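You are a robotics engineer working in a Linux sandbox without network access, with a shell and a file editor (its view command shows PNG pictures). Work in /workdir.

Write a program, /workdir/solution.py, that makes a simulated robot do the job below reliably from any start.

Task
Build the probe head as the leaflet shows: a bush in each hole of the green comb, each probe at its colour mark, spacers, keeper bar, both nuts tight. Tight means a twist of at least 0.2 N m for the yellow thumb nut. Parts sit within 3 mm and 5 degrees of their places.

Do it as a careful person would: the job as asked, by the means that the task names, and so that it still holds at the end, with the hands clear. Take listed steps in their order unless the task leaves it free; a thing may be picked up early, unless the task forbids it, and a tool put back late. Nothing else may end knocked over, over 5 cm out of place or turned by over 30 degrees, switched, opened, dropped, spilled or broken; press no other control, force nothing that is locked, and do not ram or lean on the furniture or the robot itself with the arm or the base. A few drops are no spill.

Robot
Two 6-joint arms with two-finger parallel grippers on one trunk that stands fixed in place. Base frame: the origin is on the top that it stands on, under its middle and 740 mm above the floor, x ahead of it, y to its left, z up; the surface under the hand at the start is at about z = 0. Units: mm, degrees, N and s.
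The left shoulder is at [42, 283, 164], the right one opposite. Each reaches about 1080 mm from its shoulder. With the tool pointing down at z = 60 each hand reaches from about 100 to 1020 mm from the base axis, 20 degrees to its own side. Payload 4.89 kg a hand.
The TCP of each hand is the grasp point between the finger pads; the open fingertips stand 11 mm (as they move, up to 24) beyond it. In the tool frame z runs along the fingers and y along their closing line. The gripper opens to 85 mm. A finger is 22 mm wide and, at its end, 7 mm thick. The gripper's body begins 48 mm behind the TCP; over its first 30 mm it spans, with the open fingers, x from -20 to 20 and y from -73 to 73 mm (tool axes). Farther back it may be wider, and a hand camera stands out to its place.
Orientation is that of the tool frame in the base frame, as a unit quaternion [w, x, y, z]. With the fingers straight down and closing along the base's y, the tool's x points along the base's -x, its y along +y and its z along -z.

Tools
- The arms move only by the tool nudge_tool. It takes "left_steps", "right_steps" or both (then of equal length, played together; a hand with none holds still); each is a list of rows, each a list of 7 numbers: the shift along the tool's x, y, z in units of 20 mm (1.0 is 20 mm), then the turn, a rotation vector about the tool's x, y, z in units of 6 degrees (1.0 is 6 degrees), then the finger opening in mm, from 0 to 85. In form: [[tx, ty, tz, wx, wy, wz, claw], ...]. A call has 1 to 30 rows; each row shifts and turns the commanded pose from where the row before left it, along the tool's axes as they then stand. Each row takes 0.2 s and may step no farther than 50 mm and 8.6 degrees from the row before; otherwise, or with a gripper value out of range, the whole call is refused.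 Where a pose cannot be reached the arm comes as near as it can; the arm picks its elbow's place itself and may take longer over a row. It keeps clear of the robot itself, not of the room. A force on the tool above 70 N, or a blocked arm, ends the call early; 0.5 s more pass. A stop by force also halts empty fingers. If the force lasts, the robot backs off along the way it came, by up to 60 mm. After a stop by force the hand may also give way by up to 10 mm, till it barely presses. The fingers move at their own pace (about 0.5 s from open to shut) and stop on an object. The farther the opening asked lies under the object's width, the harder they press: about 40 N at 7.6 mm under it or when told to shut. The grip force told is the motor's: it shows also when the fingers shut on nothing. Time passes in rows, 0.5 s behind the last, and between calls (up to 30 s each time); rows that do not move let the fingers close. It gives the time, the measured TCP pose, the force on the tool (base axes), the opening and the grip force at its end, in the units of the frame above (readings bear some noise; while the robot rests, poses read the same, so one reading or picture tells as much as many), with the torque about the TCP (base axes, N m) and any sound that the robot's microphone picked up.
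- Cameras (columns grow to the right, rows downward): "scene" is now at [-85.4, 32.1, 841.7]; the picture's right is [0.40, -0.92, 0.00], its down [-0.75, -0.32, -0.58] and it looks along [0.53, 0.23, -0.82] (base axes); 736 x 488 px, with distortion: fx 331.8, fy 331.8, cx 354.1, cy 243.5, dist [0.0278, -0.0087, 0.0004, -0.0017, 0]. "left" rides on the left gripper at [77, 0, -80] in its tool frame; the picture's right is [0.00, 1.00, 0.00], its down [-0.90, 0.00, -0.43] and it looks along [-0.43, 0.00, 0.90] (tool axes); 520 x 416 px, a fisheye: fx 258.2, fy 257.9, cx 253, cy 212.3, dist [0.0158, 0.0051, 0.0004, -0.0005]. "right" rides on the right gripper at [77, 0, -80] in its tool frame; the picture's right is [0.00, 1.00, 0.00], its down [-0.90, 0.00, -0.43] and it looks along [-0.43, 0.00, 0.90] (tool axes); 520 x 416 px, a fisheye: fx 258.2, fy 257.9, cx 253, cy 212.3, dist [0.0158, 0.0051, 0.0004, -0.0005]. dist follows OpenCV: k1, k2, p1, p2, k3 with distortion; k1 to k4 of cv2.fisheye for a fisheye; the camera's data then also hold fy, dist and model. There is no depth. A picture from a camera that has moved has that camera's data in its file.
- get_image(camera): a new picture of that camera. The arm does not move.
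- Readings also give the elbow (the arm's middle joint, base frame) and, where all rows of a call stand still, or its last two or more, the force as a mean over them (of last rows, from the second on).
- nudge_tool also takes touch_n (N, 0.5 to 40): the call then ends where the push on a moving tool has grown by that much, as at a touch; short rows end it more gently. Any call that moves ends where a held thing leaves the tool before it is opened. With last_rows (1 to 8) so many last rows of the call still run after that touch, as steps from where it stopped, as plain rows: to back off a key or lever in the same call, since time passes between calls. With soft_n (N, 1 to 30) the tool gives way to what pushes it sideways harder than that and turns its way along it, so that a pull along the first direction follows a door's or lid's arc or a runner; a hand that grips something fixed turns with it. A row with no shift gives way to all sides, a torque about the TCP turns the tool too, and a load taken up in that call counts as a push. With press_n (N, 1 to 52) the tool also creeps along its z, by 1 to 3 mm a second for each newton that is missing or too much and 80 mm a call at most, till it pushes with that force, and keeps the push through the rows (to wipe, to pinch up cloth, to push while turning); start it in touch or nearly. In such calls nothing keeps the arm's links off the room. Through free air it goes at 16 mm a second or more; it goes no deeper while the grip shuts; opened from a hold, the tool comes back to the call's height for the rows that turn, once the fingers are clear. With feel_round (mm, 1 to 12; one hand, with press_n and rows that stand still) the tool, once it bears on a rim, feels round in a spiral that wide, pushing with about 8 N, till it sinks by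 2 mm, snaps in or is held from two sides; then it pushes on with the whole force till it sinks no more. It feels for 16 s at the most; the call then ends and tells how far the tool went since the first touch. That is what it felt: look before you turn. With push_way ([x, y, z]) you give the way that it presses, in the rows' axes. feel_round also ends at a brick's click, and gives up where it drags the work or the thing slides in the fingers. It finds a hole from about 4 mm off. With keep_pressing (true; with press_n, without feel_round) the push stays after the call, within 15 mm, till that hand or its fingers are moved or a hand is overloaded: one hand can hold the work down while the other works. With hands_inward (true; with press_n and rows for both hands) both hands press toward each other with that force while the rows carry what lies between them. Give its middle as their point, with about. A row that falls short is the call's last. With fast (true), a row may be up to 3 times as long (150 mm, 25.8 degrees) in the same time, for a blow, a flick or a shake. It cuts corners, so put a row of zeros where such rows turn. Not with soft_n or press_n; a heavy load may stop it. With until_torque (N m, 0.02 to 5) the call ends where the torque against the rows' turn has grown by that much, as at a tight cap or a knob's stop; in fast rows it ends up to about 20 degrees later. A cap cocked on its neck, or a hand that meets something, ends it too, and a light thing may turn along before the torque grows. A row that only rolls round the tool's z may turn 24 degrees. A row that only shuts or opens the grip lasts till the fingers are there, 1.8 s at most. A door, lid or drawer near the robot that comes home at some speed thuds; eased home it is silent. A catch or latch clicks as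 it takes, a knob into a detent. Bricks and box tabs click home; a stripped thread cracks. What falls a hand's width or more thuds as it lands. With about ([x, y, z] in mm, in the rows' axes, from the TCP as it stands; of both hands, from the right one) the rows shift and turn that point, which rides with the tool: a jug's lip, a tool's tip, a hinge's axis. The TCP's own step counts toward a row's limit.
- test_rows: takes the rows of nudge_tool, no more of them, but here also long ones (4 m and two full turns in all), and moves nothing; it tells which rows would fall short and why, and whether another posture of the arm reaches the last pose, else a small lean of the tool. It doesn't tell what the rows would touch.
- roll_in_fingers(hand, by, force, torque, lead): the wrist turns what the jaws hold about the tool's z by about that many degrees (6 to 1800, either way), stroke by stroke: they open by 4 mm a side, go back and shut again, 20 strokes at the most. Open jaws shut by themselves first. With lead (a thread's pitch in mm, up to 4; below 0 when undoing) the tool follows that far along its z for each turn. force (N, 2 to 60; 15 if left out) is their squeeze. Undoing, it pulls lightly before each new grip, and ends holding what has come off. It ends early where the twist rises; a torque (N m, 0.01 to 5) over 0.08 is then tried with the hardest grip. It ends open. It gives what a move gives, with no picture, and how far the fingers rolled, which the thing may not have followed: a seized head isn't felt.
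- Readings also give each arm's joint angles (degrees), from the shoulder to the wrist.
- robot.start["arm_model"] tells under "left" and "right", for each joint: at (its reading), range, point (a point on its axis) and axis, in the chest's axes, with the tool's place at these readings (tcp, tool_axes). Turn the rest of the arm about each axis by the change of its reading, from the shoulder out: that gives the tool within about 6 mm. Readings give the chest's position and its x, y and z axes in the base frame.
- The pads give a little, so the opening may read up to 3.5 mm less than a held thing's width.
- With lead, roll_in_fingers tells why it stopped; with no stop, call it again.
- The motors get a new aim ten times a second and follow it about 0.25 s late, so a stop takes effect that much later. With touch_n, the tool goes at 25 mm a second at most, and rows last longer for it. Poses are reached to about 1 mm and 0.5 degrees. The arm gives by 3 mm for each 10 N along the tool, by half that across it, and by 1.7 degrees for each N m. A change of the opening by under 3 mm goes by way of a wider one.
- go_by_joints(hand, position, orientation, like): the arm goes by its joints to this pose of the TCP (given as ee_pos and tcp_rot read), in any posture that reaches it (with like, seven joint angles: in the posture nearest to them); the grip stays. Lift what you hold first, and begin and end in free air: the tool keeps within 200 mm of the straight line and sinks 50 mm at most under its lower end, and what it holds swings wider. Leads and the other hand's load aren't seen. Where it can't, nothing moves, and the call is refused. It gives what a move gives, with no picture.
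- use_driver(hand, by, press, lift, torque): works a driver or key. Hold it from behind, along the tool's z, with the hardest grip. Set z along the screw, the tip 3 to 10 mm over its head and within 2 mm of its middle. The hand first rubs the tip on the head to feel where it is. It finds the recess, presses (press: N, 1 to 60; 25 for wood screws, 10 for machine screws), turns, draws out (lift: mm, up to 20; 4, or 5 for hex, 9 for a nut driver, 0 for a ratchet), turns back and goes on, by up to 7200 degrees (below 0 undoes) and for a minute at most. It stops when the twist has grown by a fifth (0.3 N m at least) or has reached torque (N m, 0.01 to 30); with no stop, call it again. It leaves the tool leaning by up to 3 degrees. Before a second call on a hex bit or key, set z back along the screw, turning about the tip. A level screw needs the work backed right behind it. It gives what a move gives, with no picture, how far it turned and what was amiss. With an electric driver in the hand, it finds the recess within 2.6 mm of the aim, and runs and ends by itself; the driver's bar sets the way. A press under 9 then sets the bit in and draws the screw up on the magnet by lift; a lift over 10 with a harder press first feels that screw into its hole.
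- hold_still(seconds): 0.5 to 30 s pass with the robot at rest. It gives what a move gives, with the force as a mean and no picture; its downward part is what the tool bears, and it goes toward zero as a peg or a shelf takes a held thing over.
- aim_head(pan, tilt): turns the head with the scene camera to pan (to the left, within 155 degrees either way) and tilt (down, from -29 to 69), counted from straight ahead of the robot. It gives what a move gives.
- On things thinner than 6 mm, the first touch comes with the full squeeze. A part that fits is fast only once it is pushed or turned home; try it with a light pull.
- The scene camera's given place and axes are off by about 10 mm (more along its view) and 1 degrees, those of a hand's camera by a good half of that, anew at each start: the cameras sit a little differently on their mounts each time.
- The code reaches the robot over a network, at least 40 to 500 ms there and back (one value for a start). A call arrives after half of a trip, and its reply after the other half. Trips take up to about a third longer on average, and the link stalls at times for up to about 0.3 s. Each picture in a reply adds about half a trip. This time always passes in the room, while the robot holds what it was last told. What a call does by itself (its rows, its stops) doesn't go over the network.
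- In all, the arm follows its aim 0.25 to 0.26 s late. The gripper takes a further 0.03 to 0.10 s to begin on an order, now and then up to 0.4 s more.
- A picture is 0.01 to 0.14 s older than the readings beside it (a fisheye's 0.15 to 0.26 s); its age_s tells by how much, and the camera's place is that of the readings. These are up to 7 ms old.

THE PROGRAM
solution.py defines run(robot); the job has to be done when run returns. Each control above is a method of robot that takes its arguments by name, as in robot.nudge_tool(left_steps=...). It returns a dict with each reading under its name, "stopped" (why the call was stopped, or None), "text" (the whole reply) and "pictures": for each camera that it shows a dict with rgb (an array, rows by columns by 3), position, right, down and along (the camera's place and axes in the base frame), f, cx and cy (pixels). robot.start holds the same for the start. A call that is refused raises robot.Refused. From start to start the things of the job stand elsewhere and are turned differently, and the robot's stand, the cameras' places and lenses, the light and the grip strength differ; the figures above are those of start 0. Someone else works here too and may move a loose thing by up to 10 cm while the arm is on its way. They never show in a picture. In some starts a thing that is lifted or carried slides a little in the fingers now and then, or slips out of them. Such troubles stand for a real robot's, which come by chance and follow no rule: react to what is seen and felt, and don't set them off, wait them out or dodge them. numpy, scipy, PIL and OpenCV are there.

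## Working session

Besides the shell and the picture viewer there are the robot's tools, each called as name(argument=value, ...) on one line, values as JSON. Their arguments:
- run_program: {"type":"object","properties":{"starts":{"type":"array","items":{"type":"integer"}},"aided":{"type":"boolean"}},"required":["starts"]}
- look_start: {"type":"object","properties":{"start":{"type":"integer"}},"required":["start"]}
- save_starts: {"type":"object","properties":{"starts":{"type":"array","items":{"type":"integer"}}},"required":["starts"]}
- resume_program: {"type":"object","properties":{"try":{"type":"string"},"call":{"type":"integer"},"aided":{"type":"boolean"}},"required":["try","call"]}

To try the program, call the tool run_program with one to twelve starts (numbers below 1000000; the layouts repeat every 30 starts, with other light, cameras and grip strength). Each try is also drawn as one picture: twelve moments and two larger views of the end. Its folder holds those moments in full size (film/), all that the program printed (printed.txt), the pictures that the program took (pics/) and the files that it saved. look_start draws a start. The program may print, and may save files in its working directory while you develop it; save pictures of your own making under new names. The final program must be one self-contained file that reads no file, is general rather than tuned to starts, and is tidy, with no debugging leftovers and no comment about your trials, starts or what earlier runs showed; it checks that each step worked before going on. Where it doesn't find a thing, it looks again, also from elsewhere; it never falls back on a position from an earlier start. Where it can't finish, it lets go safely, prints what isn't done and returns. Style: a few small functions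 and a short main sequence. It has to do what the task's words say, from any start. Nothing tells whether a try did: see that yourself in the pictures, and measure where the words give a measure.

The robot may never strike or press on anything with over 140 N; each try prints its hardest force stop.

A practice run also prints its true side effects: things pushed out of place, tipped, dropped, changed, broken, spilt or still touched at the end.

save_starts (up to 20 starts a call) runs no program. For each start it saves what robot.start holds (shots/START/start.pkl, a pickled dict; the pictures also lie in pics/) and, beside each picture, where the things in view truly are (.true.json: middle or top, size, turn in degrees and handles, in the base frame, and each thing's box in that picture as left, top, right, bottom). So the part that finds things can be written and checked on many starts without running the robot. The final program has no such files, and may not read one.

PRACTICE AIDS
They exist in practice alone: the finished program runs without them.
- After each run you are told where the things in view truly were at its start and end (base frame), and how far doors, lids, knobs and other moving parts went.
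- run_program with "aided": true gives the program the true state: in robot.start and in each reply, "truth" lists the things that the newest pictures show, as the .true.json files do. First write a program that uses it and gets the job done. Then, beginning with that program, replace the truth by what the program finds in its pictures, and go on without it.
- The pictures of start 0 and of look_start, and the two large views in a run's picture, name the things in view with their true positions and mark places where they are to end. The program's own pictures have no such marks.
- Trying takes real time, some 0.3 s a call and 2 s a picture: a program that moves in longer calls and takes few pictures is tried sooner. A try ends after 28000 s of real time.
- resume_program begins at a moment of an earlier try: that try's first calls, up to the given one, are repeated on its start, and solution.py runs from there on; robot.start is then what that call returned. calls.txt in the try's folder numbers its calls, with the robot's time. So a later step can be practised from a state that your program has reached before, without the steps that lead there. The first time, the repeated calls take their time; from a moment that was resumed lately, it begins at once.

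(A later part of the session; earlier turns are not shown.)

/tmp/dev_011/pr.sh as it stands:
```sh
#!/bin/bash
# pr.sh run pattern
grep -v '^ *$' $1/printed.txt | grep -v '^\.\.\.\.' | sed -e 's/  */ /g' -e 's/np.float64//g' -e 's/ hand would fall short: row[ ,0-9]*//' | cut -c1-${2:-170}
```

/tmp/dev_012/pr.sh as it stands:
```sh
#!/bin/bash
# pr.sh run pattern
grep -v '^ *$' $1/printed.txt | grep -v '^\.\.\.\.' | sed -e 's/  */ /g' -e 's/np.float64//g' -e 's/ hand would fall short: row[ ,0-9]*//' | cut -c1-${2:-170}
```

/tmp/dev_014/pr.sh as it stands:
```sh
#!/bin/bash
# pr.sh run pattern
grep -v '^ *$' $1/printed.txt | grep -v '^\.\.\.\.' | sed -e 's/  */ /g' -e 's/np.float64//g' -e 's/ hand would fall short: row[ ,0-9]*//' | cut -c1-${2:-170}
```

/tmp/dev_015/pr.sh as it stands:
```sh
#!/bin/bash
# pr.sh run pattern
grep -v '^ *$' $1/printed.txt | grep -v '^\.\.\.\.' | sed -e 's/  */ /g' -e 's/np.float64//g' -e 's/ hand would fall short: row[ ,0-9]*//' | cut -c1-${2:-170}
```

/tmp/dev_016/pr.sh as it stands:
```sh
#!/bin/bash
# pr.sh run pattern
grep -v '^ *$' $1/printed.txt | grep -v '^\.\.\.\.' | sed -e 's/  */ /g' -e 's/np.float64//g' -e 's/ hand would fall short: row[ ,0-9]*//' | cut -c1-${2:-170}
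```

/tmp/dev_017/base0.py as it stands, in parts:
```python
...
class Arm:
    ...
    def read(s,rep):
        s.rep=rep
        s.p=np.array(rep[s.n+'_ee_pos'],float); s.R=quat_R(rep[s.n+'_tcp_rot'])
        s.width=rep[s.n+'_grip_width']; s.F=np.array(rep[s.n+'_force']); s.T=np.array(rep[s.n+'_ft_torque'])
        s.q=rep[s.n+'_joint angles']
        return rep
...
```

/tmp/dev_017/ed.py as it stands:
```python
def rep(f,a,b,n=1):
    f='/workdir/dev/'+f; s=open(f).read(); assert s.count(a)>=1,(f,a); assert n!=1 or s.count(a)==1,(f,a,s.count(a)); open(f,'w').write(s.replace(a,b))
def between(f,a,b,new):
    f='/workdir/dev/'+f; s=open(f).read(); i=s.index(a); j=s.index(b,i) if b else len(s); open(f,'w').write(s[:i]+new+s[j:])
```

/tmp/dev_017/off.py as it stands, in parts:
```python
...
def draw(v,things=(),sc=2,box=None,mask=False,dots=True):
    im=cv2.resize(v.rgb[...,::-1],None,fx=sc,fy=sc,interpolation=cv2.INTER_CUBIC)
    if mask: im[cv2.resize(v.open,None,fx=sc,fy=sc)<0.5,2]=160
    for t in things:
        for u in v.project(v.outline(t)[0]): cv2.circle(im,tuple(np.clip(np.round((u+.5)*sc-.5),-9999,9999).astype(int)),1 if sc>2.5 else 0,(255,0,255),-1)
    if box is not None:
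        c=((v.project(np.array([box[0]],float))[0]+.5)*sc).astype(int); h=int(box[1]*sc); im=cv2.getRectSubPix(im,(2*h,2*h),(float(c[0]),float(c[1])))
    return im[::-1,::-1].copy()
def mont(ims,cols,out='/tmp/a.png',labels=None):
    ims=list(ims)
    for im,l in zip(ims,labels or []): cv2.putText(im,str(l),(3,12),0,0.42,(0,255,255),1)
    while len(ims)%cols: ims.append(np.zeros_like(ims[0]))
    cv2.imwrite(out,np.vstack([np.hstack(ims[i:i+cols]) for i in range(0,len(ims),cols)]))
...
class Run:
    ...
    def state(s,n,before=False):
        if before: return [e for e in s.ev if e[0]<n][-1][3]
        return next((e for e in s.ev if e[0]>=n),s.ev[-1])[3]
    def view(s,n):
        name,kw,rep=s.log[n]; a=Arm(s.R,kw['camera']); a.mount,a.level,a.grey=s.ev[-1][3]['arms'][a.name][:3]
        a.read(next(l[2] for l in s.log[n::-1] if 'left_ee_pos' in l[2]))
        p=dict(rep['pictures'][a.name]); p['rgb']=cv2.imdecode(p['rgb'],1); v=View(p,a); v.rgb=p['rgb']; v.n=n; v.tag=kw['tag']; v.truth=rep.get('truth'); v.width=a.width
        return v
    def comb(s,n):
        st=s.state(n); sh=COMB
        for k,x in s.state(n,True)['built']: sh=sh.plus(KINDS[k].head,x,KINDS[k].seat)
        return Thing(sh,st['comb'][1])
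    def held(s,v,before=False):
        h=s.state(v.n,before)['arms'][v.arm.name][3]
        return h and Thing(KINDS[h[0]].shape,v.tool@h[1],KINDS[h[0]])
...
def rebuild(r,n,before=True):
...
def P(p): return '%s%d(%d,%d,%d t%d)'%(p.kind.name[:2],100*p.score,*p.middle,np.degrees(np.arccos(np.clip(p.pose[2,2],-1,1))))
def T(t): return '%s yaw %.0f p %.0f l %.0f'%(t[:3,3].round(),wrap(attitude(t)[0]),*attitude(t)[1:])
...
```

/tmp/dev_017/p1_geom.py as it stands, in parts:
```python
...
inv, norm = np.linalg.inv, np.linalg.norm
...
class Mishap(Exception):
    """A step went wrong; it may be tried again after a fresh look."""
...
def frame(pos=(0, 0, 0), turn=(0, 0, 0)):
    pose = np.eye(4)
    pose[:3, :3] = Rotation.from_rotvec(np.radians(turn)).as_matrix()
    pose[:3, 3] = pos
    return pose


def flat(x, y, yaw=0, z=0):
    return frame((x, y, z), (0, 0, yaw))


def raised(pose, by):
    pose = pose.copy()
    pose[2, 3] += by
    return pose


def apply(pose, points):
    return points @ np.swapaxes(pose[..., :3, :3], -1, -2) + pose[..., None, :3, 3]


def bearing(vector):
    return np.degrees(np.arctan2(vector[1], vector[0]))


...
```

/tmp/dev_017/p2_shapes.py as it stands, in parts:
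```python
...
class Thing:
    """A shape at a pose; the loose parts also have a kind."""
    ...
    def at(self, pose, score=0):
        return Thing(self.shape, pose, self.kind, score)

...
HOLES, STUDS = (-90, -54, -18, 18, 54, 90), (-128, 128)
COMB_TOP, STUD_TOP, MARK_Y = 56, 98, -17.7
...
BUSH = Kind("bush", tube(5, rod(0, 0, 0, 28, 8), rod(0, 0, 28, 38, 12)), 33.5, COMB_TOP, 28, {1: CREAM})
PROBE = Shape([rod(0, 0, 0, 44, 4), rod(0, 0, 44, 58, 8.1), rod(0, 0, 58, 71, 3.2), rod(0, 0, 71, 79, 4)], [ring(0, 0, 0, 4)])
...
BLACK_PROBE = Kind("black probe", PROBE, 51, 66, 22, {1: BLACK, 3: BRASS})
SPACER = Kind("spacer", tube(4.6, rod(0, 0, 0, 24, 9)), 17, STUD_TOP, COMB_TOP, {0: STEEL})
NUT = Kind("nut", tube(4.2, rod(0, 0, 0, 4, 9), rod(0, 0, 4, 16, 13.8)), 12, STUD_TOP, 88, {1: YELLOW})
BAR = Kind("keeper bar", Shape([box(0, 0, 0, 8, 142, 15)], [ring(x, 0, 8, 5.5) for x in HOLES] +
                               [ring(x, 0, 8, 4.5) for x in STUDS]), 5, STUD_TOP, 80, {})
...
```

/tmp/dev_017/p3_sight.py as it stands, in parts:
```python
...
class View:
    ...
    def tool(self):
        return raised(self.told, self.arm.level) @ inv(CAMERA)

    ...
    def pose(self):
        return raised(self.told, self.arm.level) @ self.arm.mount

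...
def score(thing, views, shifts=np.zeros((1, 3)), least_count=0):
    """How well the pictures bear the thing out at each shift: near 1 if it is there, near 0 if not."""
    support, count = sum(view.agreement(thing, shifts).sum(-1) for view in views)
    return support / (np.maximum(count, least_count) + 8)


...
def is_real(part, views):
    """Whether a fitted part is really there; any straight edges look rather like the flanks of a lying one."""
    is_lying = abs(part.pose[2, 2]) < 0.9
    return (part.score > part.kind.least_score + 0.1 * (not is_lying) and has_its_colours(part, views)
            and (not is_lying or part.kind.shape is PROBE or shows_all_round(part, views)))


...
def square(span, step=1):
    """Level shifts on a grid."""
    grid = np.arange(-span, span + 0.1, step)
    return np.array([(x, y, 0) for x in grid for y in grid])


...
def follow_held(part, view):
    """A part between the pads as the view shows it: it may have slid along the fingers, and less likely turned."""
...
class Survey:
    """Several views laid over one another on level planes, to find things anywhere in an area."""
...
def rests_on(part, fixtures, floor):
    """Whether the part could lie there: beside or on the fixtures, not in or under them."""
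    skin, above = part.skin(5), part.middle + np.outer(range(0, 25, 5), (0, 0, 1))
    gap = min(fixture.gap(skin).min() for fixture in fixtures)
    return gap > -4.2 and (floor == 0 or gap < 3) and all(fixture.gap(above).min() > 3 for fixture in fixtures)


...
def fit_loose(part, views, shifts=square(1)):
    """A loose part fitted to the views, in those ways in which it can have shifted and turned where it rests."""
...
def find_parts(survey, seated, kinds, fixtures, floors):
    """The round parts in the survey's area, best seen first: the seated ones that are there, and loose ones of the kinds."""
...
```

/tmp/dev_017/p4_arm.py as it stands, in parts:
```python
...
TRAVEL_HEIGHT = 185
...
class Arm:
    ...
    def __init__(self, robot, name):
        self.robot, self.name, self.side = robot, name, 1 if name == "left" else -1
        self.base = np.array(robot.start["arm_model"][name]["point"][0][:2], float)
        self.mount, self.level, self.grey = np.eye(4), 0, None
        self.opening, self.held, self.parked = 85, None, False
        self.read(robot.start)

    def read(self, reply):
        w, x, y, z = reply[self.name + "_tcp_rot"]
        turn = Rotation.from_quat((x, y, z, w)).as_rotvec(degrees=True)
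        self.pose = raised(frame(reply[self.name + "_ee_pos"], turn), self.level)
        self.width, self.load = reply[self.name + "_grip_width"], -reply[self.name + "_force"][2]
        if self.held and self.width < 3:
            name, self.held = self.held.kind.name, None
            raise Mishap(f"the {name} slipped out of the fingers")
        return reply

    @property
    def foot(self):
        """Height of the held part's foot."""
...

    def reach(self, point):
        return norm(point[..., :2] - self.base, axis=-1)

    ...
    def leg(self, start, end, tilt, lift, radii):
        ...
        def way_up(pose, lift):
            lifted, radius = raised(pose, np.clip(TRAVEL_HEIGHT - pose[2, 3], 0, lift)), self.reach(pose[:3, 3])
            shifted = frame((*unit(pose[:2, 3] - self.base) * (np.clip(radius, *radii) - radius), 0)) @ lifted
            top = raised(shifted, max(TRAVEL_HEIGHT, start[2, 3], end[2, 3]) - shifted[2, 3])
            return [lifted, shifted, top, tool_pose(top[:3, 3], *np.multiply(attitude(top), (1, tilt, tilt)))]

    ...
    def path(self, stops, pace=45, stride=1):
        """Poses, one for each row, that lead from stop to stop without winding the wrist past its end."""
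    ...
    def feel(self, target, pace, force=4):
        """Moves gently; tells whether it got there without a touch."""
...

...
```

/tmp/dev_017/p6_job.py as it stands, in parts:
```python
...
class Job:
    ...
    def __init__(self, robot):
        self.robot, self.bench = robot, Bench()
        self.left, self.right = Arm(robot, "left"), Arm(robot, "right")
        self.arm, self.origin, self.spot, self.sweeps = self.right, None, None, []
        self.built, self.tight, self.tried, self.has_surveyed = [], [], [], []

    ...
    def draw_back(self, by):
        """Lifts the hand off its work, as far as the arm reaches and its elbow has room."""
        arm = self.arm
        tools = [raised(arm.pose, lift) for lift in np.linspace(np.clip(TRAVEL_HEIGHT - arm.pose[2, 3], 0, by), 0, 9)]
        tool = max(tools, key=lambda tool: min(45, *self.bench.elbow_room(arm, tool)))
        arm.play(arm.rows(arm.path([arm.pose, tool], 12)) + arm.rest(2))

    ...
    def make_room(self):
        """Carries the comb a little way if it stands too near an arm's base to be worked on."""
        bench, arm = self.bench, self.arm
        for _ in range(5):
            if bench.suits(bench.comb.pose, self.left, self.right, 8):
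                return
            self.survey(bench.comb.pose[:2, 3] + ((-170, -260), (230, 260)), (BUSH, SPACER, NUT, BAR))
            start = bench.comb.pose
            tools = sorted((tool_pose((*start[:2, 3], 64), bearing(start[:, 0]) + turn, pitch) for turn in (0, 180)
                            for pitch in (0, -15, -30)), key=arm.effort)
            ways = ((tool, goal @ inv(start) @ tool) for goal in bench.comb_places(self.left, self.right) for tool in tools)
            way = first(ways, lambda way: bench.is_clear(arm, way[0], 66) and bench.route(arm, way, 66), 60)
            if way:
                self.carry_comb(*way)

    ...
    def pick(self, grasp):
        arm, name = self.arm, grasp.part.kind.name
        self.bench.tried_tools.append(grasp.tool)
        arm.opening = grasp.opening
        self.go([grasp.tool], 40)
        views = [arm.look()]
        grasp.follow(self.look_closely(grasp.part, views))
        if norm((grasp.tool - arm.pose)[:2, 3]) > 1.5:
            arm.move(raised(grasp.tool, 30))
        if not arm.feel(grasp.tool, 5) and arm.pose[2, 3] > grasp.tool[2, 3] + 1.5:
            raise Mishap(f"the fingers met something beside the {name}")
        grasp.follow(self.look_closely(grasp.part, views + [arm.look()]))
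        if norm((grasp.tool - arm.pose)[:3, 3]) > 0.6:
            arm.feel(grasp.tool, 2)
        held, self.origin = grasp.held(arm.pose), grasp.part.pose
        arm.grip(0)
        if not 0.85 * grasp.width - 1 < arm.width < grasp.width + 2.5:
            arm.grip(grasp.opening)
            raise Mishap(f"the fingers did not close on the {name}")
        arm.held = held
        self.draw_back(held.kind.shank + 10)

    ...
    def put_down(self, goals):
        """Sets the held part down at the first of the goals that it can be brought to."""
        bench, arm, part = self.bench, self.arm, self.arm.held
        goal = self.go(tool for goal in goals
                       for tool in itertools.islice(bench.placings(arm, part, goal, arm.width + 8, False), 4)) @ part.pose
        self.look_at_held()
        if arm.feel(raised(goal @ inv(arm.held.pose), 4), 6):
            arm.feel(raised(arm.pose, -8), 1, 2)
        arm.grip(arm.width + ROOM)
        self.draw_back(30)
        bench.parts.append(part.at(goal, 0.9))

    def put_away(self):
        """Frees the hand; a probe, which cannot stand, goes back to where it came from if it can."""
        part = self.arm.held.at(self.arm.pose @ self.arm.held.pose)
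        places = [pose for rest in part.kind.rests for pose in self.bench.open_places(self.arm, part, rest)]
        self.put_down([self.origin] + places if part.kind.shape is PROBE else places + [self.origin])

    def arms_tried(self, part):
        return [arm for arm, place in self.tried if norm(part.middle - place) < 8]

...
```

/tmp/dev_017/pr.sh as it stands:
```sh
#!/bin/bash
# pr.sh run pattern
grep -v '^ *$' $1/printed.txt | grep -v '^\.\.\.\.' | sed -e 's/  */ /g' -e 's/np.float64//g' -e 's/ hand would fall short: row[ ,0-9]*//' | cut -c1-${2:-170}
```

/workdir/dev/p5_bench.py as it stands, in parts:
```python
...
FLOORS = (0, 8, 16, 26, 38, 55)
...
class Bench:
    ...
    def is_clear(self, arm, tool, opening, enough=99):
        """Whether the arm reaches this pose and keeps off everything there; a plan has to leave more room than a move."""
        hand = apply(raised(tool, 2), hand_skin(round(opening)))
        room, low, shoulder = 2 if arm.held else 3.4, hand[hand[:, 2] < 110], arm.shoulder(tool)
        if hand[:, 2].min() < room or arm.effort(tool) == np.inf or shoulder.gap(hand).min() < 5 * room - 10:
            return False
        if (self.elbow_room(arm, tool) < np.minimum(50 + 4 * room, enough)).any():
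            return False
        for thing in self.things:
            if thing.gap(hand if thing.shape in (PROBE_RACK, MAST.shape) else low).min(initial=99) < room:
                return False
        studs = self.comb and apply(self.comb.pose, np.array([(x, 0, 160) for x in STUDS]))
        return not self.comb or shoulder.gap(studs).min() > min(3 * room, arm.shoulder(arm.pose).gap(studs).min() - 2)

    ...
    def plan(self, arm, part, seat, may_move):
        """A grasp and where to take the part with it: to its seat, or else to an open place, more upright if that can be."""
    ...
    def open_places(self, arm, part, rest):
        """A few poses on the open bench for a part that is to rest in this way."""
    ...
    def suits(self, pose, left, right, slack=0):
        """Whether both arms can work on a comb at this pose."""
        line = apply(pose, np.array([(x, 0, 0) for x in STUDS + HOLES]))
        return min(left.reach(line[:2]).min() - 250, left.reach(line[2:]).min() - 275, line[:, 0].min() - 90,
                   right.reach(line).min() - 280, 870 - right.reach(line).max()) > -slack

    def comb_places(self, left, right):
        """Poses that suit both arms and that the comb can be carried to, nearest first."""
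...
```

```bash
cd /workdir; rm -f /tmp/a.png; cat > /tmp/v1.py <<'E'
exec(open('/workdir/dev/off.py').read())
r=Run('017_start25')
ims=[];labs=[]
for n in (352,367,373,376,381,386):
    v=r.view(n); h=r.held(v)
    things=[]
    if n>=373:
        h0=Thing(PROBE,v.tool@frame((0.3,0,70.1),(0,180,0))@flat(0,0,0,-25),BLACK_PROBE)
        st=r.state(371)['arms']['right'][3]
        h0=Thing(PROBE,v.tool@st[1]@flat(0,0,0,-25),BLACK_PROBE)
        h1=follow_held(h0,v); things=[h1]
        print(n,v.width,(inv(v.tool)@h1.pose)[:3,3],Rotation.from_matrix((inv(v.tool)@h1.pose)[:3,:3]@frame(turn=(0,180,0))[:3,:3]).as_rotvec(degrees=True),h1.score, score(h0,[v]))
    ims.append(draw(v,things,3,box=(v.tool[:3,3]+v.tool[:3,2]*30,80)));labs.append(n)
mont(ims,3,labels=labs)
for i in range(366,390):
    rep=r.log[i][2]
    if 'right_grip_width' in rep: print(i,r.log[i][0],rep['right_grip_width'],rep['right_gripper_force'],rep['right_ee_pos'],rep['stopped'])
E
OMP_NUM_THREADS=1 python /tmp/v1.py
```

```text
373 9.0 [-0.76 -0.48 94.83] [ 0.49 -0.09  0.  ] 0.3958717785808777 [0.3]
376 9.0 [ 0.16 -0.3  94.94] [ 0.29 -0.09 -0.13] 0.3270858171973809 [0.31]
381 9.0 [ 0.07 -0.75 94.72] [ 0.86 -0.09 -0.38] 0.2730375779303753 [0.22]
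386 9.0 [-21.68  -0.03  90.25] [  0.07 -24.09  -0.16] 0.5628748606088126 [0.09]
366 nudge_tool 29.7 0.1 [427.6, -125.4, 79.7] None
368 nudge_tool 29.7 0.1 [428.9, -124.7, 79.7] None
369 nudge_tool 16.8 40.7 [428.9, -124.7, 79.7] None
370 nudge_tool 9.0 40.6 [428.6, -124.1, 133.6] None
372 nudge_tool 9.0 41.1 [271.9, 157.0, 183.4] None
375 nudge_tool 9.0 40.5 [266.0, 154.7, 186.6] None
377 nudge_tool 9.0 41.0 [266.0, 154.7, 185.7] stopped in row 2 (right hand): the force on the tool changed by as much as was asked; the commanded pose now lies on the row's line, as far along as the tool got
378 nudge_tool 9.0 40.8 [265.9, 154.8, 185.8] None
380 nudge_tool 9.0 41.2 [266.6, 156.1, 186.6] None
382 nudge_tool 9.0 40.5 [266.9, 156.5, 185.4] stopped in row 2 (right hand): the force on the tool changed by as much as was asked; the commanded pose now lies on the row's line, as far along as the tool got
383 nudge_tool 9.0 40.7 [266.8, 156.5, 185.6] None
385 nudge_tool 9.0 41.1 [418.6, -126.8, 182.8] None
387 nudge_tool 9.0 41.0 [418.9, -126.2, 92.4] stopped in row 17 (right hand): the force on the tool changed by as much as was asked; the commanded pose now lies on the row's line, as far along as the tool got
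388 nudge_tool 22.3 0.0 [419.1, -126.2, 93.2] None
389 nudge_tool 22.3 0.0 [418.6, -127.2, 123.3] None
```

View /tmp/a.png

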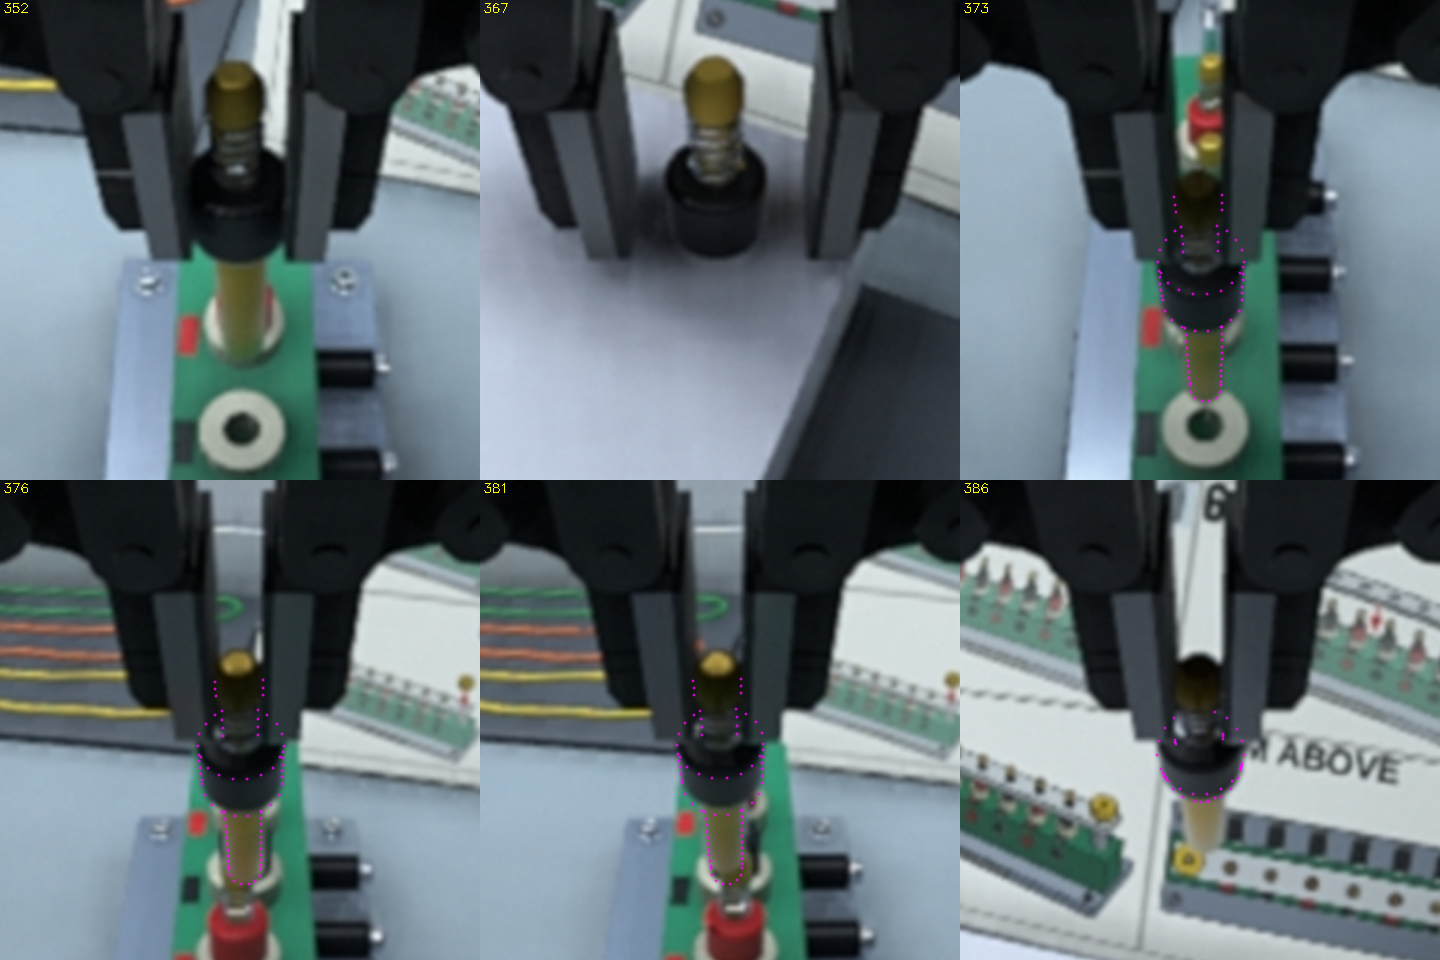

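```bash
cd /workdir; cat > /tmp/e1.py <<'E'
exec(open('/workdir/dev/ed.py').read())
rep('p5_bench.py','min(3 * room, arm.shoulder','min(room, arm.shoulder')
rep('p5_bench.py','left.reach(line[:2]).min() - 250','left.reach(line[:2]).min() - 256')
rep('p6_job.py','self.left, self.right, 8):','self.left, self.right, 6):')
rep('p4_arm.py','self.opening, self.held, self.parked = 85, None, False','self.opening, self.width, self.held, self.parked = 85, 85, None, False')
rep('p4_arm.py','''        self.width, self.load = reply[self.name + "_grip_width"], -reply[self.name + "_force"][2]
''','''        was, self.width, self.load = self.width, reply[self.name + "_grip_width"], -reply[self.name + "_force"][2]
''')
rep('p4_arm.py','''            raise Mishap(f"the {name} slipped out of the fingers")
        return reply
''','''            raise Mishap(f"the {name} slipped out of the fingers")
        if self.held and self.held.shape is PROBE and self.width < 12 < was:  # slid down, and caught by its cap
            self.held = self.held.at(self.held.pose @ flat(0, 0, 0, -25))
        return reply
''')
rep('p4_arm.py','''    def reach(self, point):''','''    def headroom(self, tool):
        """How far the hand has to rise from this pose to take what it holds over the comb."""
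        return max(TRAVEL_HEIGHT, STUD_TOP + 14 + self.held.pose[2, 3] if self.held else 0) - tool[2, 3]

    def reach(self, point):''')
rep('p4_arm.py','np.clip(TRAVEL_HEIGHT - pose[2, 3], 0, lift))','np.clip(self.headroom(pose), 0, lift))')
rep('p4_arm.py','top = raised(shifted, max(TRAVEL_HEIGHT, start[2, 3], end[2, 3]) - shifted[2, 3])','top = raised(shifted, max(self.headroom(shifted), max(start[2, 3], end[2, 3]) - shifted[2, 3]))')
rep('p6_job.py','np.clip(TRAVEL_HEIGHT - arm.pose[2, 3], 0, by)','np.clip(arm.headroom(arm.pose), 0, by)')
rep('p3_sight.py','(floor == 0 or gap < 3)','(floor == 0 or gap < 7)')
rep('p6_job.py','self.arm, self.origin, self.spot, self.sweeps = self.right, None, None, []','self.arm, self.origin, self.spot, self.sweeps = self.right, [], None, []')
rep('p6_job.py','held, self.origin = grasp.held(arm.pose), grasp.part.pose','held, self.origin = grasp.held(arm.pose), [grasp.part.pose]')
rep('p6_job.py','''        if arm.feel(raised(goal @ inv(arm.held.pose), 4), 6):
            arm.feel(raised(arm.pose, -8), 1, 2)
''','''        if arm.feel(raised(goal @ inv(arm.held.pose), 4), 6):
            arm.feel(raised(arm.pose, -8), 1, 2)
        elif arm.foot > goal[2, 3] + 25:
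            self.draw_back(30)
            raise Mishap(f"the {part.kind.name} cannot be set down there")
''')
between('p6_job.py','    def put_away(self):','    def arms_tried','''    def put_away(self):
        """Frees the hand; a probe, which cannot stand, is first offered to the place that it came from."""
        part, origin, self.origin = self.arm.held.at(self.arm.pose @ self.arm.held.pose), self.origin, []
        places = [pose for rest in (*part.kind.rests, np.eye(4)) for pose in self.bench.open_places(self.arm, part, rest)]
        self.put_down(origin + places if part.kind.shape is PROBE else places + origin)

''')
E
python /tmp/e1.py; dev/build.sh tail.py; dev/pr.sh runs/017_start24 170 | grep -v "test \[" | head -60
```

```text
1600 ../solution.py
#24 39s overview ('left', '[321.8 165.6 0. ] t0 s0.73', 151, '[ 397.3 -164.9 -0. ] t0 s0.70') (11 cpu)
#24 39s add =========== bush -90
#39 55s survey ke87(298,455) bu78(368,415) bu66(481,418) bu66(445,314) bu62(360,307) bu56(340,512) bu55(463,474) (12 cpu)
#39 55s examine 
#41 55s pick ('left', 'bush [368.1 415.8 10.7] t0 s0.79', '[370.9 414.9 66.2] yaw -18 p -10.0 l 0.0')
#44 71s look_closely d [-0.4 -0.1 0.2] s0.80 
#47 74s look_closely d [-0.1 -0. 0.4] s0.86 
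#50 78s pick ('held [-6.8 0. 55.5] r [ 0. -10. 0.] s0.00', 22.0) 
#53 83s look_at_held held [-6.8 0.2 55.3] r [ 0. -10. 0.] s0.53 
#55 87s look_at_held held [-6.7 0.2 55.1] r [ 0. -10. 0.] s0.54 
#56 89s aim ('[403.6 120.2 117.5] yaw -29 p -10.2 l -0.0', '[322.1 165.8 0. ] t0 s0.76') 
 #58 93s ['insert'] nudge z 84.7 [ 0.2 -0.5 1.3] stopped in row 7 (left hand): TOUCH
#61 96s inspect bush [400.2 122. 28.6] t0 s0.84 
#61 96s add =========== bush -54
#61 96s examine 
#63 96s pick ('left', 'bush [481.9 418.4 0.6] t0 s0.67', '[481.9 418.4 54.6] yaw 25 p 0.0 l 0.0')
#66 100s look_closely d [-0.1 0.3 0.1] s0.64 
#68 103s look_closely d [ 0. -0.1 -0. ] s0.66 
#71 107s pick ('held [-0.3 0. 54.2] r [ 0. -0. 0.] s0.00', 23.9) 
#74 112s look_at_held held [-0.3 0.3 54.4] r [ 0. -0. 0.] s0.53 
#76 116s look_at_held held [-0.3 0.1 54.6] r [ 0. -0. 0.] s0.57 
#78 118s look_at_held held [-0.3 0.1 54.6] r [0. 0. 0.] s0.57 
#78 118s aim ('[369. 139.7 115.6] yaw -29 p 0.1 l -0.1', '[322.2 165.9 0. ] t0 s0.77') 
#83 125s inspect bush [369.5 139.6 28.7] t0 s0.84 
#83 125s add =========== bush -18
#83 125s examine 
#85 125s pick ('left', 'bush [445.6 314.6 8.3] t0 s0.66', '[445.6 314.6 62.3] yaw -64 p 0.0 l 0.0')
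#88 129s look_closely d [ 0.1 -0.1 -0.1] s0.57 
#90 131s look_closely d [-0. -0. 0.1] s0.57 
#93 136s pick ('held [ 0.4 -0. 54. ] r [ 0. -0.1 0. ] s0.00', 23.7) 
#96 139s look_at_held held [-0.6 0.1 54. ] r [-0. -0.1 -0. ] s0.54 
#98 144s look_at_held held [-0.6 0. 54.2] r [-0. -0.1 0. ] s0.56 
#99 145s aim ('[336.5 156.6 115.2] yaw -30 p -0.4 l 0.2', '[321.8 165.7 0. ] t0 s0.72') 
 #101 150s ['insert'] nudge z 82.3 [-0.2 -0.7 0. ] stopped in row 7 (left hand): TOUCH
#104 153s inspect bush [337.1 156.7 28.4] t0 s0.82 
#104 153s add =========== bush 18
#104 153s examine 
#106 153s pick ('left', 'bush [360.8 307.9 8.4] t0 s0.62', '[360.8 307.9 62.4] yaw 79 p 0.0 l 0.0')
#109 158s look_closely d [-0. -0.5 0.3] s0.74 
#111 161s look_closely d [-0.2 -0.2 0.7] s0.78 
#114 165s pick ('held [-0.6 0. 54.4] r [0. 0.2 0. ] s0.00', 22.0) 
#117 170s look_at_held held [-0.6 0.2 54.4] r [-0. 0.2 0. ] s0.46 
#119 175s look_at_held held [-0.6 -0. 54.7] r [-0. 0.2 0. ] s0.52 
#120 176s aim ('[305.7 173.6 115.7] yaw -29 p 0.1 l -0.3', '[322.1 165.5 0. ] t0 s0.64') 
 #122 181s ['insert'] nudge z 83.4 [-0.5 -1.1 0.4] stopped in row 7 (left hand): TOUCH
#125 183s inspect bush [306.2 174.2 28.6] t0 s0.83 
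#125 183s add =========== bush 54
#125 183s examine 
Trying again: the left hand cannot get at the bush.
#134 227s inspect None 
#146 238s survey bu55(463,474) bu56(340,512) (10 cpu)
#146 238s examine 
#148 238s pick ('left', 'bush [463.6 474.5 9.7] t0 s0.56', '[465.6 473.9 66. ] yaw -17 p -20.0 l 0.0')
#151 252s look_closely d [ 0.2 -0.2 -0.2] s0.75 
#153 254s look_closely d [ 0. 0.1 -0.4] s0.73 
#155 258s pick ('held [-17.9 -0. 53.5] r [ 0. -20.1 0. ] s0.00', 23.5) 
#158 263s look_at_held held [-18. -0.1 53.7] r [ 0. -20.1 0. ] s0.43 
#160 267s look_at_held held [-18. -0.1 53.9] r [ 0. -20.1 0. ] s0.47 
#162 269s look_at_held held [-18.1 -0.1 53.9] r [ 0. -20.1 0. ] s0.47 
#163 270s aim ('[276.6 189.9 118.1] yaw -29 p -20.1 l 0.4', '[321.9 165.4 -0. ] t0 s0.61') 
```

```bash
cd /workdir; cat > /tmp/v2.py <<'E'
exec(open('/workdir/dev/off.py').read())
import sys,os
# replay all surveys with old and new rests_on
def make(lim):
    def f(part, fixtures, floor):
        skin, above = part.skin(5), part.middle + np.outer(range(0, 25, 5), (0, 0, 1))
        gap = min(fixture.gap(skin).min() for fixture in fixtures)
        return gap > -4.2 and (floor == 0 or gap < lim) and all(fixture.gap(above).min() > 3 for fixture in fixtures)
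    return f
runs=sorted(glob.glob('/workdir/runs/017_*'))[int(sys.argv[1])::2]
for run in runs:
    run=os.path.basename(run); r=Run(run); ev=r.ev; k=0
    for i,e in enumerate(ev):
        if e[1]=='survey' and e[2]=='in':
            out=next(x for x in ev[i:] if x[1]=='survey' and x[2]=='out'); k+=1
            if k>4: break
            vs=[r.view(n) for n in r.pics if e[0]<n<=out[0]]
            if not vs: continue
            job=rebuild(r,out[0],False); b=job.bench
            eyes=np.array([v.pose[:2,3] for v in vs]); area=(eyes.min(0)-(100,87),eyes.max(0)+(100,87))
            fixtures=[t for t in b.things if t.kind in (None,BAR)]
            kinds=(BUSH,) if vs[0].arm.name=='left' else (SPACER,NUT)
            sv=Survey(vs,*area); res=[]
            for lim in (3,7):
                rests_on=make(lim); res.append({P(p) for p in find_parts(sv,[],kinds,fixtures,(0,8))})
            print(run,e[0],len(res[0]),'old only',res[0]-res[1],'new only',res[1]-res[0],flush=True)
E
(OMP_NUM_THREADS=1 timeout 560 python /tmp/v2.py 0 > /tmp/o0.txt 2>&1 & OMP_NUM_THREADS=1 timeout 560 python /tmp/v2.py 1 > /tmp/o1.txt 2>&1; wait); cat /tmp/o0.txt /tmp/o1.txt
```

```text
017_start20 27 3 old only set() new only set()
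017_start20 164 2 old only set() new only set()
017_start20 269 4 old only set() new only set()
017_start20 513 0 old only set() new only set()
017_start22 24 3 old only set() new only set()
017_start22 57 4 old only set() new only set()
017_start22 204 1 old only set() new only set()
017_start22 234 1 old only set() new only set()
017_start24 24 5 old only set() new only set()
017_start24 134 0 old only set() new only set()
017_start24 177 0 old only set() new only set()
017_start24 196 0 old only set() new only set()
017_start26 26 2 old only set() new only set()
017_start26 75 4 old only set() new only set()
017_start26 231 4 old only set() new only set()
017_start28 27 4 old only {'bu40(495,468,20 t76)'} new only {'bu57(497,468,20 t67)'}
017_start28 177 0 old only set() new only {'bu50(497,468,20 t67)'}
017_start28 189 0 old only set() new only {'bu49(497,468,20 t67)'}
017_start28 240 4 old only set() new only set()
017_start66 24 0 old only set() new only set()
017_start66 55 3 old only set() new only set()
017_start66 223 4 old only set() new only set()
017_start66 419 0 old only set() new only set()
017_start21 27 4 old only set() new only set()
017_start21 192 4 old only set() new only set()
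017_start21 434 2 old only set() new only set()
017_start21 453 2 old only set() new only set()
017_start23 24 1 old only set() new only set()
017_start23 54 5 old only set() new only set()
017_start23 232 4 old only set() new only set()
017_start23 504 0 old only set() new only set()
017_start25 24 4 old only set() new only set()
017_start25 204 4 old only set() new only set()
017_start25 249 3 old only set() new only set()
017_start25 397 0 old only set() new only set()
017_start27 27 5 old only set() new only set()
017_start27 205 4 old only set() new only set()
017_start29 24 4 old only set() new only set()
017_start29 236 4 old only set() new only set()
017_start71 24 1 old only set() new only set()
017_start71 58 2 old only set() new only set()
017_start71 238 4 old only set() new only set()
017_start71 441 0 old only set() new only set()
```

```bash
cd /workdir; for s in 21 66; do echo "=== $s"; dev/pr.sh runs/017_start$s 330 | grep -B6 -A6 "stopped on its way"; done; echo; echo === 20;  dev/pr.sh runs/017_start20 200 | grep -v "test \[" | awk '/= keeper bar/{f=1} /= nut/{f=0} f'
```

```text
=== 21
#496 1018s screw_down ('[ 95.3 88.9 119.3] yaw -145 p 0.1 l -0.3', [-128]) 
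#499 1021s inspect nut [94. 88.1 87.5] t0 s0.74 
#499 1021s add =========== nut 128
 #501 test ['examine']: left(row 8: the arm would meet the other arm; short by 33.0 mm and 5.0 degrees; another posture o
 #502 test ['examine']: left(row 10: the arm would meet the other arm; short by 23.0 mm and 5.0 degrees; anothe
 #504 1028s ['examine'] nudge z 184.3 [ 0.2 0.4 -0.1] left hand out of reach, approached as far as the arm can: row 9 (row 9: the arm would meet the other arm; short by 34.0 mm and 4.0 degrees) | stopped in row 9 (left hand): the arm was blocked (arm near the other arm); the commanded pose is now the measured one
Trying again: the left hand was stopped on its way.
#511 1042s inspect None 
#534 1062s survey nu72(276,-353) (8 cpu)
#540 1086s look_closely d [-0. 0. 0.] s0.78 
#540 1086s examine ('nut [ 276.9 -353. 8.3] t0 s0.72', 'nut [ 277.1 -351.8 8.3] t0 s0.78') 
#542 1086s pick ('right', 'nut [ 277.1 -351.8 8.3] t0 s0.78', '[ 280.5 -352. 39.9] yaw -4 p -10.0 l 0.0')
#545 1091s look_closely d [0.2 0.1 0.1] s0.74 
=== 66
 #623 test ['fetch']: left(row 27: the arm would meet the other arm; short by 37.0 mm and 0.0 degrees; another posture of the arm reaches
 #624 test ['fetch']: left(row 27: the arm would meet the other arm; short by 37.0 mm and 0.0 degrees; another posture of the arm reaches
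 #625 test ['fetch']: left(row 25: the arm would meet the other arm; short by 21.0 mm and 0.0 degrees; no clear posture reaches t
 #626 test ['fetch']: left(row 25: the arm would meet the other arm; short by 21.0 mm and 0.0 degrees; no clear posture reaches t
#628 844s pick ('left', 'nut [ 238.8 -326.4 8.3] t0 s0.75', '[ 238.8 -326.4 38.3] yaw -147 p 0.0 l 0.0')
 #631 878s ['pick'] nudge z 119.7 [-0.1 -0.7 -0.6] left hand out of reach, approached as far as the arm can: row 23 (row 23: the arm would meet the other arm; short by 39.0 mm and 0.0 degrees)
Trying again: the left hand was stopped on its way.
#639 893s inspect None 
#664 906s survey nu79(240,-325) nu74(168,-249) (9 cpu)
 #665 test ['examine']: left(row 4: the arm would meet the other arm; short by 27.0 mm and 3.0 degrees; no clear posture reaches 
 #666 test ['examine']: left(row 4: the arm would meet the other arm; short by 19.0 mm and 2.0 degrees; no clear posture reaches 
 #667 test ['examine']: left(row 5: the arm would meet the other arm; short by 12.0 mm and 3.0 degrees; no clear posture rea
 #668 test ['examine']: left(row 4: the arm would meet the other arm; short by 25.0 mm and 3.0 degrees; no clear posture reaches 

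=== 20
#492 711s add =========== keeper bar 0
#494 717s examine 
#496 717s pick ('left', 'keeper bar [297.4 456.4 19.6] t2 s0.85', '[297.6 459.1 46.7] yaw 90 p -10.0 l 0.0')
#499 723s look_closely d [-0.8 0.1 -0.3] s0.92 
#502 727s look_closely d [ 0.2 -0. -0.1] s0.97 
 #504 729s ['pick'] nudge z 51.4 [-0.8 -0.7 5.2] 
Trying again: the fingers did not close on the keeper bar.
#513 743s inspect None 
#525 757s survey ke84(305,456) 
#525 757s examine 
#527 757s pick ('left', 'keeper bar [306.2 456.3 19.3] t3 s0.84', '[306.4 528.3 44.7] yaw 90 p 0.0 l 0.0')
#530 763s look_closely d [0.1 0.5 0.9] s0.93 
#533 766s look_closely d [ 0.1 -0.4 -1. ] s0.98 
 #535 770s ['pick'] nudge z 49.9 [-1.2 -1.3 6.1] 
Trying again: the fingers did not close on the keeper bar.
#544 784s inspect None 
#556 797s survey ke77(304,456) 
#559 810s examine 
#561 810s pick ('right', 'keeper bar [304.5 456.9 19.3] t3 s0.77', '[302.1 382.3 46.8] yaw 88 p 10.0 l 0.0')
#565 818s look_closely d [ 1.3 -1.4 -0.5] s0.88 
#567 821s look_closely d [-0.1 0.1 -0.2] s0.88 
#570 824s pick ('held [-69.2 -0. 40.5] r [ 0. 10.3 0. ] s0.00', 29.8) 
#573 829s look_at_held held [-69. -0.3 40.8] r [ 0. 10.4 -0.3] s0.79 
#575 833s look_at_held held [-69. -0.3 40.8] r [ 0.1 10.4 -0.3] s0.85 
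#577 834s look_at_held held [-69. -0.3 40.8] r [ 0.1 10.4 -0.3] s0.86 
#579 835s look_at_held held [-69. -0.3 40.9] r [ 0.2 10.4 -0.3] s0.85 
#580 837s aim ('[240.9 161.4 130.4] yaw 5 p 10.6 l -0.2', '[317. 167.2 -0. ] t0 s0.51') 
 #582 840s ['insert'] nudge z 115.0 [ 0. -0.4 0.3] stopped in row 4 (right hand): TOUCH
 #583 845s ['insert'] nudge z 108.8 [-0.2 -0.3 0.5] the right tool went since the first touch: [0.2, -1.4, -6.5] | stopped in row 5 (right hand): it sank and bears again, or is held from two sides; th
 #584 846s ['insert'] nudge z 108.8 [-0.9 -0.5 0.8] stopped in row 2 (right hand): TOUCH
#587 849s inspect keeper bar [316.9 166.5 80.6] t0 s0.50 
```

```bash
cd /workdir; cat > /tmp/v3.py <<'E'
exec(open('/workdir/dev/off.py').read())
r=Run('017_start28'); c=np.array([497,468,20.])
job=rebuild(r,189); b=job.bench
fixtures=[t for t in b.things if t.kind in (None,BAR)]
vs=[r.view(n) for n in r.pics if 177<n<=189]
p=[p for p in find_parts(Survey(vs,c[:2]-60,c[:2]+60),[],(BUSH,),fixtures,FLOORS)][0]; print(P(p))
v=[r.view(170)]; q=fit_loose(p,v,square(10)); print(P(q),is_real(q,v))
b.parts=[x for x in b.parts if norm(x.middle-c)>20]
t=time.time(); plan=b.plan(job.left,q,b.comb.pose@flat(90,0,0,BUSH.seat),True); print(time.time()-t)
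print(plan and (T(plan[0].tool),plan[1][:3,3],plan[1][2,2]))
r=Run('017_start24'); job=rebuild(r,25); b=job.bench
print(b.suits(b.comb.pose,job.left,job.right,6)); 
for g in itertools.islice(b.comb_places(job.left,job.right),3): print(g[:2,3]-b.comb.pose[:2,3],bearing(g[:,0])-bearing(b.comb.pose[:,0]))
for f in sorted(glob.glob('/workdir/runs/01[4-7]_*')):
    try: r=Run(os.path.basename(f))
    except Exception as e: import os; r=Run(os.path.basename(f))
    n=[e[0] for e in r.ev if e[1]=='add'][0]; job=rebuild(r,n+1); b=job.bench
    line = apply(b.comb.pose, np.array([(x, 0, 0) for x in STUDS + HOLES]))
    print(os.path.basename(f),b.suits(b.comb.pose,job.left,job.right,6),job.left.reach(line[:2]).min().round(),end=' | ')
E
OMP_NUM_THREADS=1 python /tmp/v3.py
```

```text
bu40(495,468,20 t77)
bu56(497,468,20 t67) True
0.27617955207824707
('[504. 471.  40.] yaw 22 p -30 l 0', array([430., 660.,   0.]), np.float64(1.0))
False
[  0. -10.] 9.999999999999972
[ 10. -10.] 9.999999999999972
[0. 0.] 20.0
014_start1 True 340.0 | 014_start30 True 280.0 | 014_start32 True 255.0 | 014_start37 True 353.0 | 014_start39 True 299.0 | 014_start41 True 262.0 | 014_start42 True 264.0 | 014_start45 True 321.0 | 014_start46 True 259.0 | 014_start48 True 428.0 | 014_start49 True 302.0 | 014_start6 True 274.0 | 015_start31 True 341.0 | 015_start32 True 256.0 | 015_start36 True 274.0 | 015_start38 True 264.0 | 015_start39 True 299.0 | 015_start40 True 344.0 | 015_start41 True 262.0 | 015_start45 True 321.0 | 015_start47 True 272.0 | 015_start6 True 273.0 | 015_start69 True 300.0 | 015_start75 True 322.0 | 016_start36 True 274.0 | 016_start39 True 300.0 | 016_start66 True 262.0 | 016_start68 True 264.0 | 016_start69 True 299.0 | 016_start70 True 344.0 | 016_start71 True 261.0 | 016_start72 True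 264.0 | 016_start76 True 258.0 | 016_start77 True 273.0 | 016_start79 True 302.0 | 017_start20 True 292.0 | 017_start21 True 334.0 | 017_start22 True 301.0 | 017_start23 True 258.0 | 017_start24 False 244.0 | 017_start25 True 302.0 | 017_start26 True 274.0 | 017_start27 True 260.0 | 017_start28 True 403.0 | 017_start29 True 308.0 | 017_start66 True 270.0 | 017_start71 True 261.0 | 
```

```bash
cd /workdir; rm -f /tmp/a.png; cat > /tmp/v4.py <<'E'
exec(open('/workdir/dev/off.py').read())
r=Run('017_start20')
for a,z in ((498,507),(529,538),(564,571)):
  for i in range(a,z):
    rep=r.log[i][2]; nm='left' if a<560 else 'right'
    if 'left_grip_width' in rep: print(i,r.log[i][0],rep[nm+'_grip_width'],rep[nm+'_gripper_force'],rep[nm+'_ee_pos'],rep[nm+'_force'],(rep['stopped'] or '')[:60])
print(r.state(500)['racks'])
ims=[];labs=[]
for n in (499,502,530,533,565,567):
    v=r.view(n); ims.append(draw(v,[],2,box=(v.tool[:3,3]+v.tool[:3,2]*30,120)));labs.append(n)
mont(ims,3,labels=labs)
E
OMP_NUM_THREADS=1 python /tmp/v4.py
```

```text
498 nudge_tool 43.3 0.1 [296.6, 459.8, 85.8] [0.4, -0.2, 0.6] 
500 nudge_tool 43.3 0.1 [297.4, 457.4, 79.1] [-0.1, -0.2, -0.8] 
501 nudge_tool 43.3 0.0 [296.7, 457.2, 45.7] [0.2, -0.3, 0.0] 
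503 nudge_tool 43.3 0.1 [295.3, 456.7, 49.4] [0.4, 0.9, -0.1] 
504 nudge_tool 0.0 30.9 [295.4, 457.5, 51.4] [-0.8, -0.7, 5.2] 
505 nudge_tool 43.5 0.1 [295.6, 457.6, 51.5] [1.0, 1.2, -0.4] 
506 nudge_tool 43.5 0.0 [295.5, 456.4, 84.7] [-0.2, 0.2, -0.3] 
529 nudge_tool 43.5 0.0 [306.7, 529.8, 89.5] [-0.1, 0.0, 0.1] 
531 nudge_tool 43.5 0.0 [307.9, 524.6, 78.0] [-0.7, -0.5, 0.0] 
532 nudge_tool 43.5 0.0 [307.6, 526.7, 43.2] [-0.2, -0.4, 0.4] 
534 nudge_tool 43.5 0.0 [307.7, 526.4, 48.4] [0.1, 0.7, 0.0] 
535 nudge_tool 0.1 30.4 [307.6, 526.6, 49.9] [-1.2, -1.3, 6.1] 
536 nudge_tool 43.3 0.0 [307.4, 526.5, 49.8] [-0.8, 0.7, -0.4] 
537 nudge_tool 43.3 0.1 [307.5, 526.5, 83.2] [0.4, 0.1, -0.4] 
564 nudge_tool 43.3 0.1 [300.8, 380.9, 85.0] [0.3, -1.0, 0.1] 
566 nudge_tool 43.3 0.1 [302.3, 380.6, 44.8] [-0.6, -0.5, 1.0] 
568 nudge_tool 43.3 0.0 [300.7, 380.5, 46.3] [-0.3, -1.0, 0.0] 
569 nudge_tool 29.8 40.3 [300.5, 381.0, 46.2] [-0.6, -1.4, 0.1] 
570 nudge_tool 29.8 40.6 [300.4, 380.6, 56.3] [0.2, 0.8, -1.3] 
{'probe': (None, array([[   1.  ,    0.  ,    0.  ,  398.24],
       [  -0.  ,    1.  ,   -0.  , -165.05],
       [  -0.  ,    0.  ,    1.  ,    0.  ],
       [   0.  ,    0.  ,    0.  ,    1.  ]]), np.float64(0.6815792001423919)), 'bush': (None, array([[  1.  ,   0.  ,   0.  , 396.53],
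       [ -0.  ,   1.  ,   0.  , 415.8 ],
       [ -0.  ,  -0.  ,   1.  ,  -0.  ],
       [  0.  ,   0.  ,   0.  ,   1.  ]]), np.float64(0.9302893804533393))}
```

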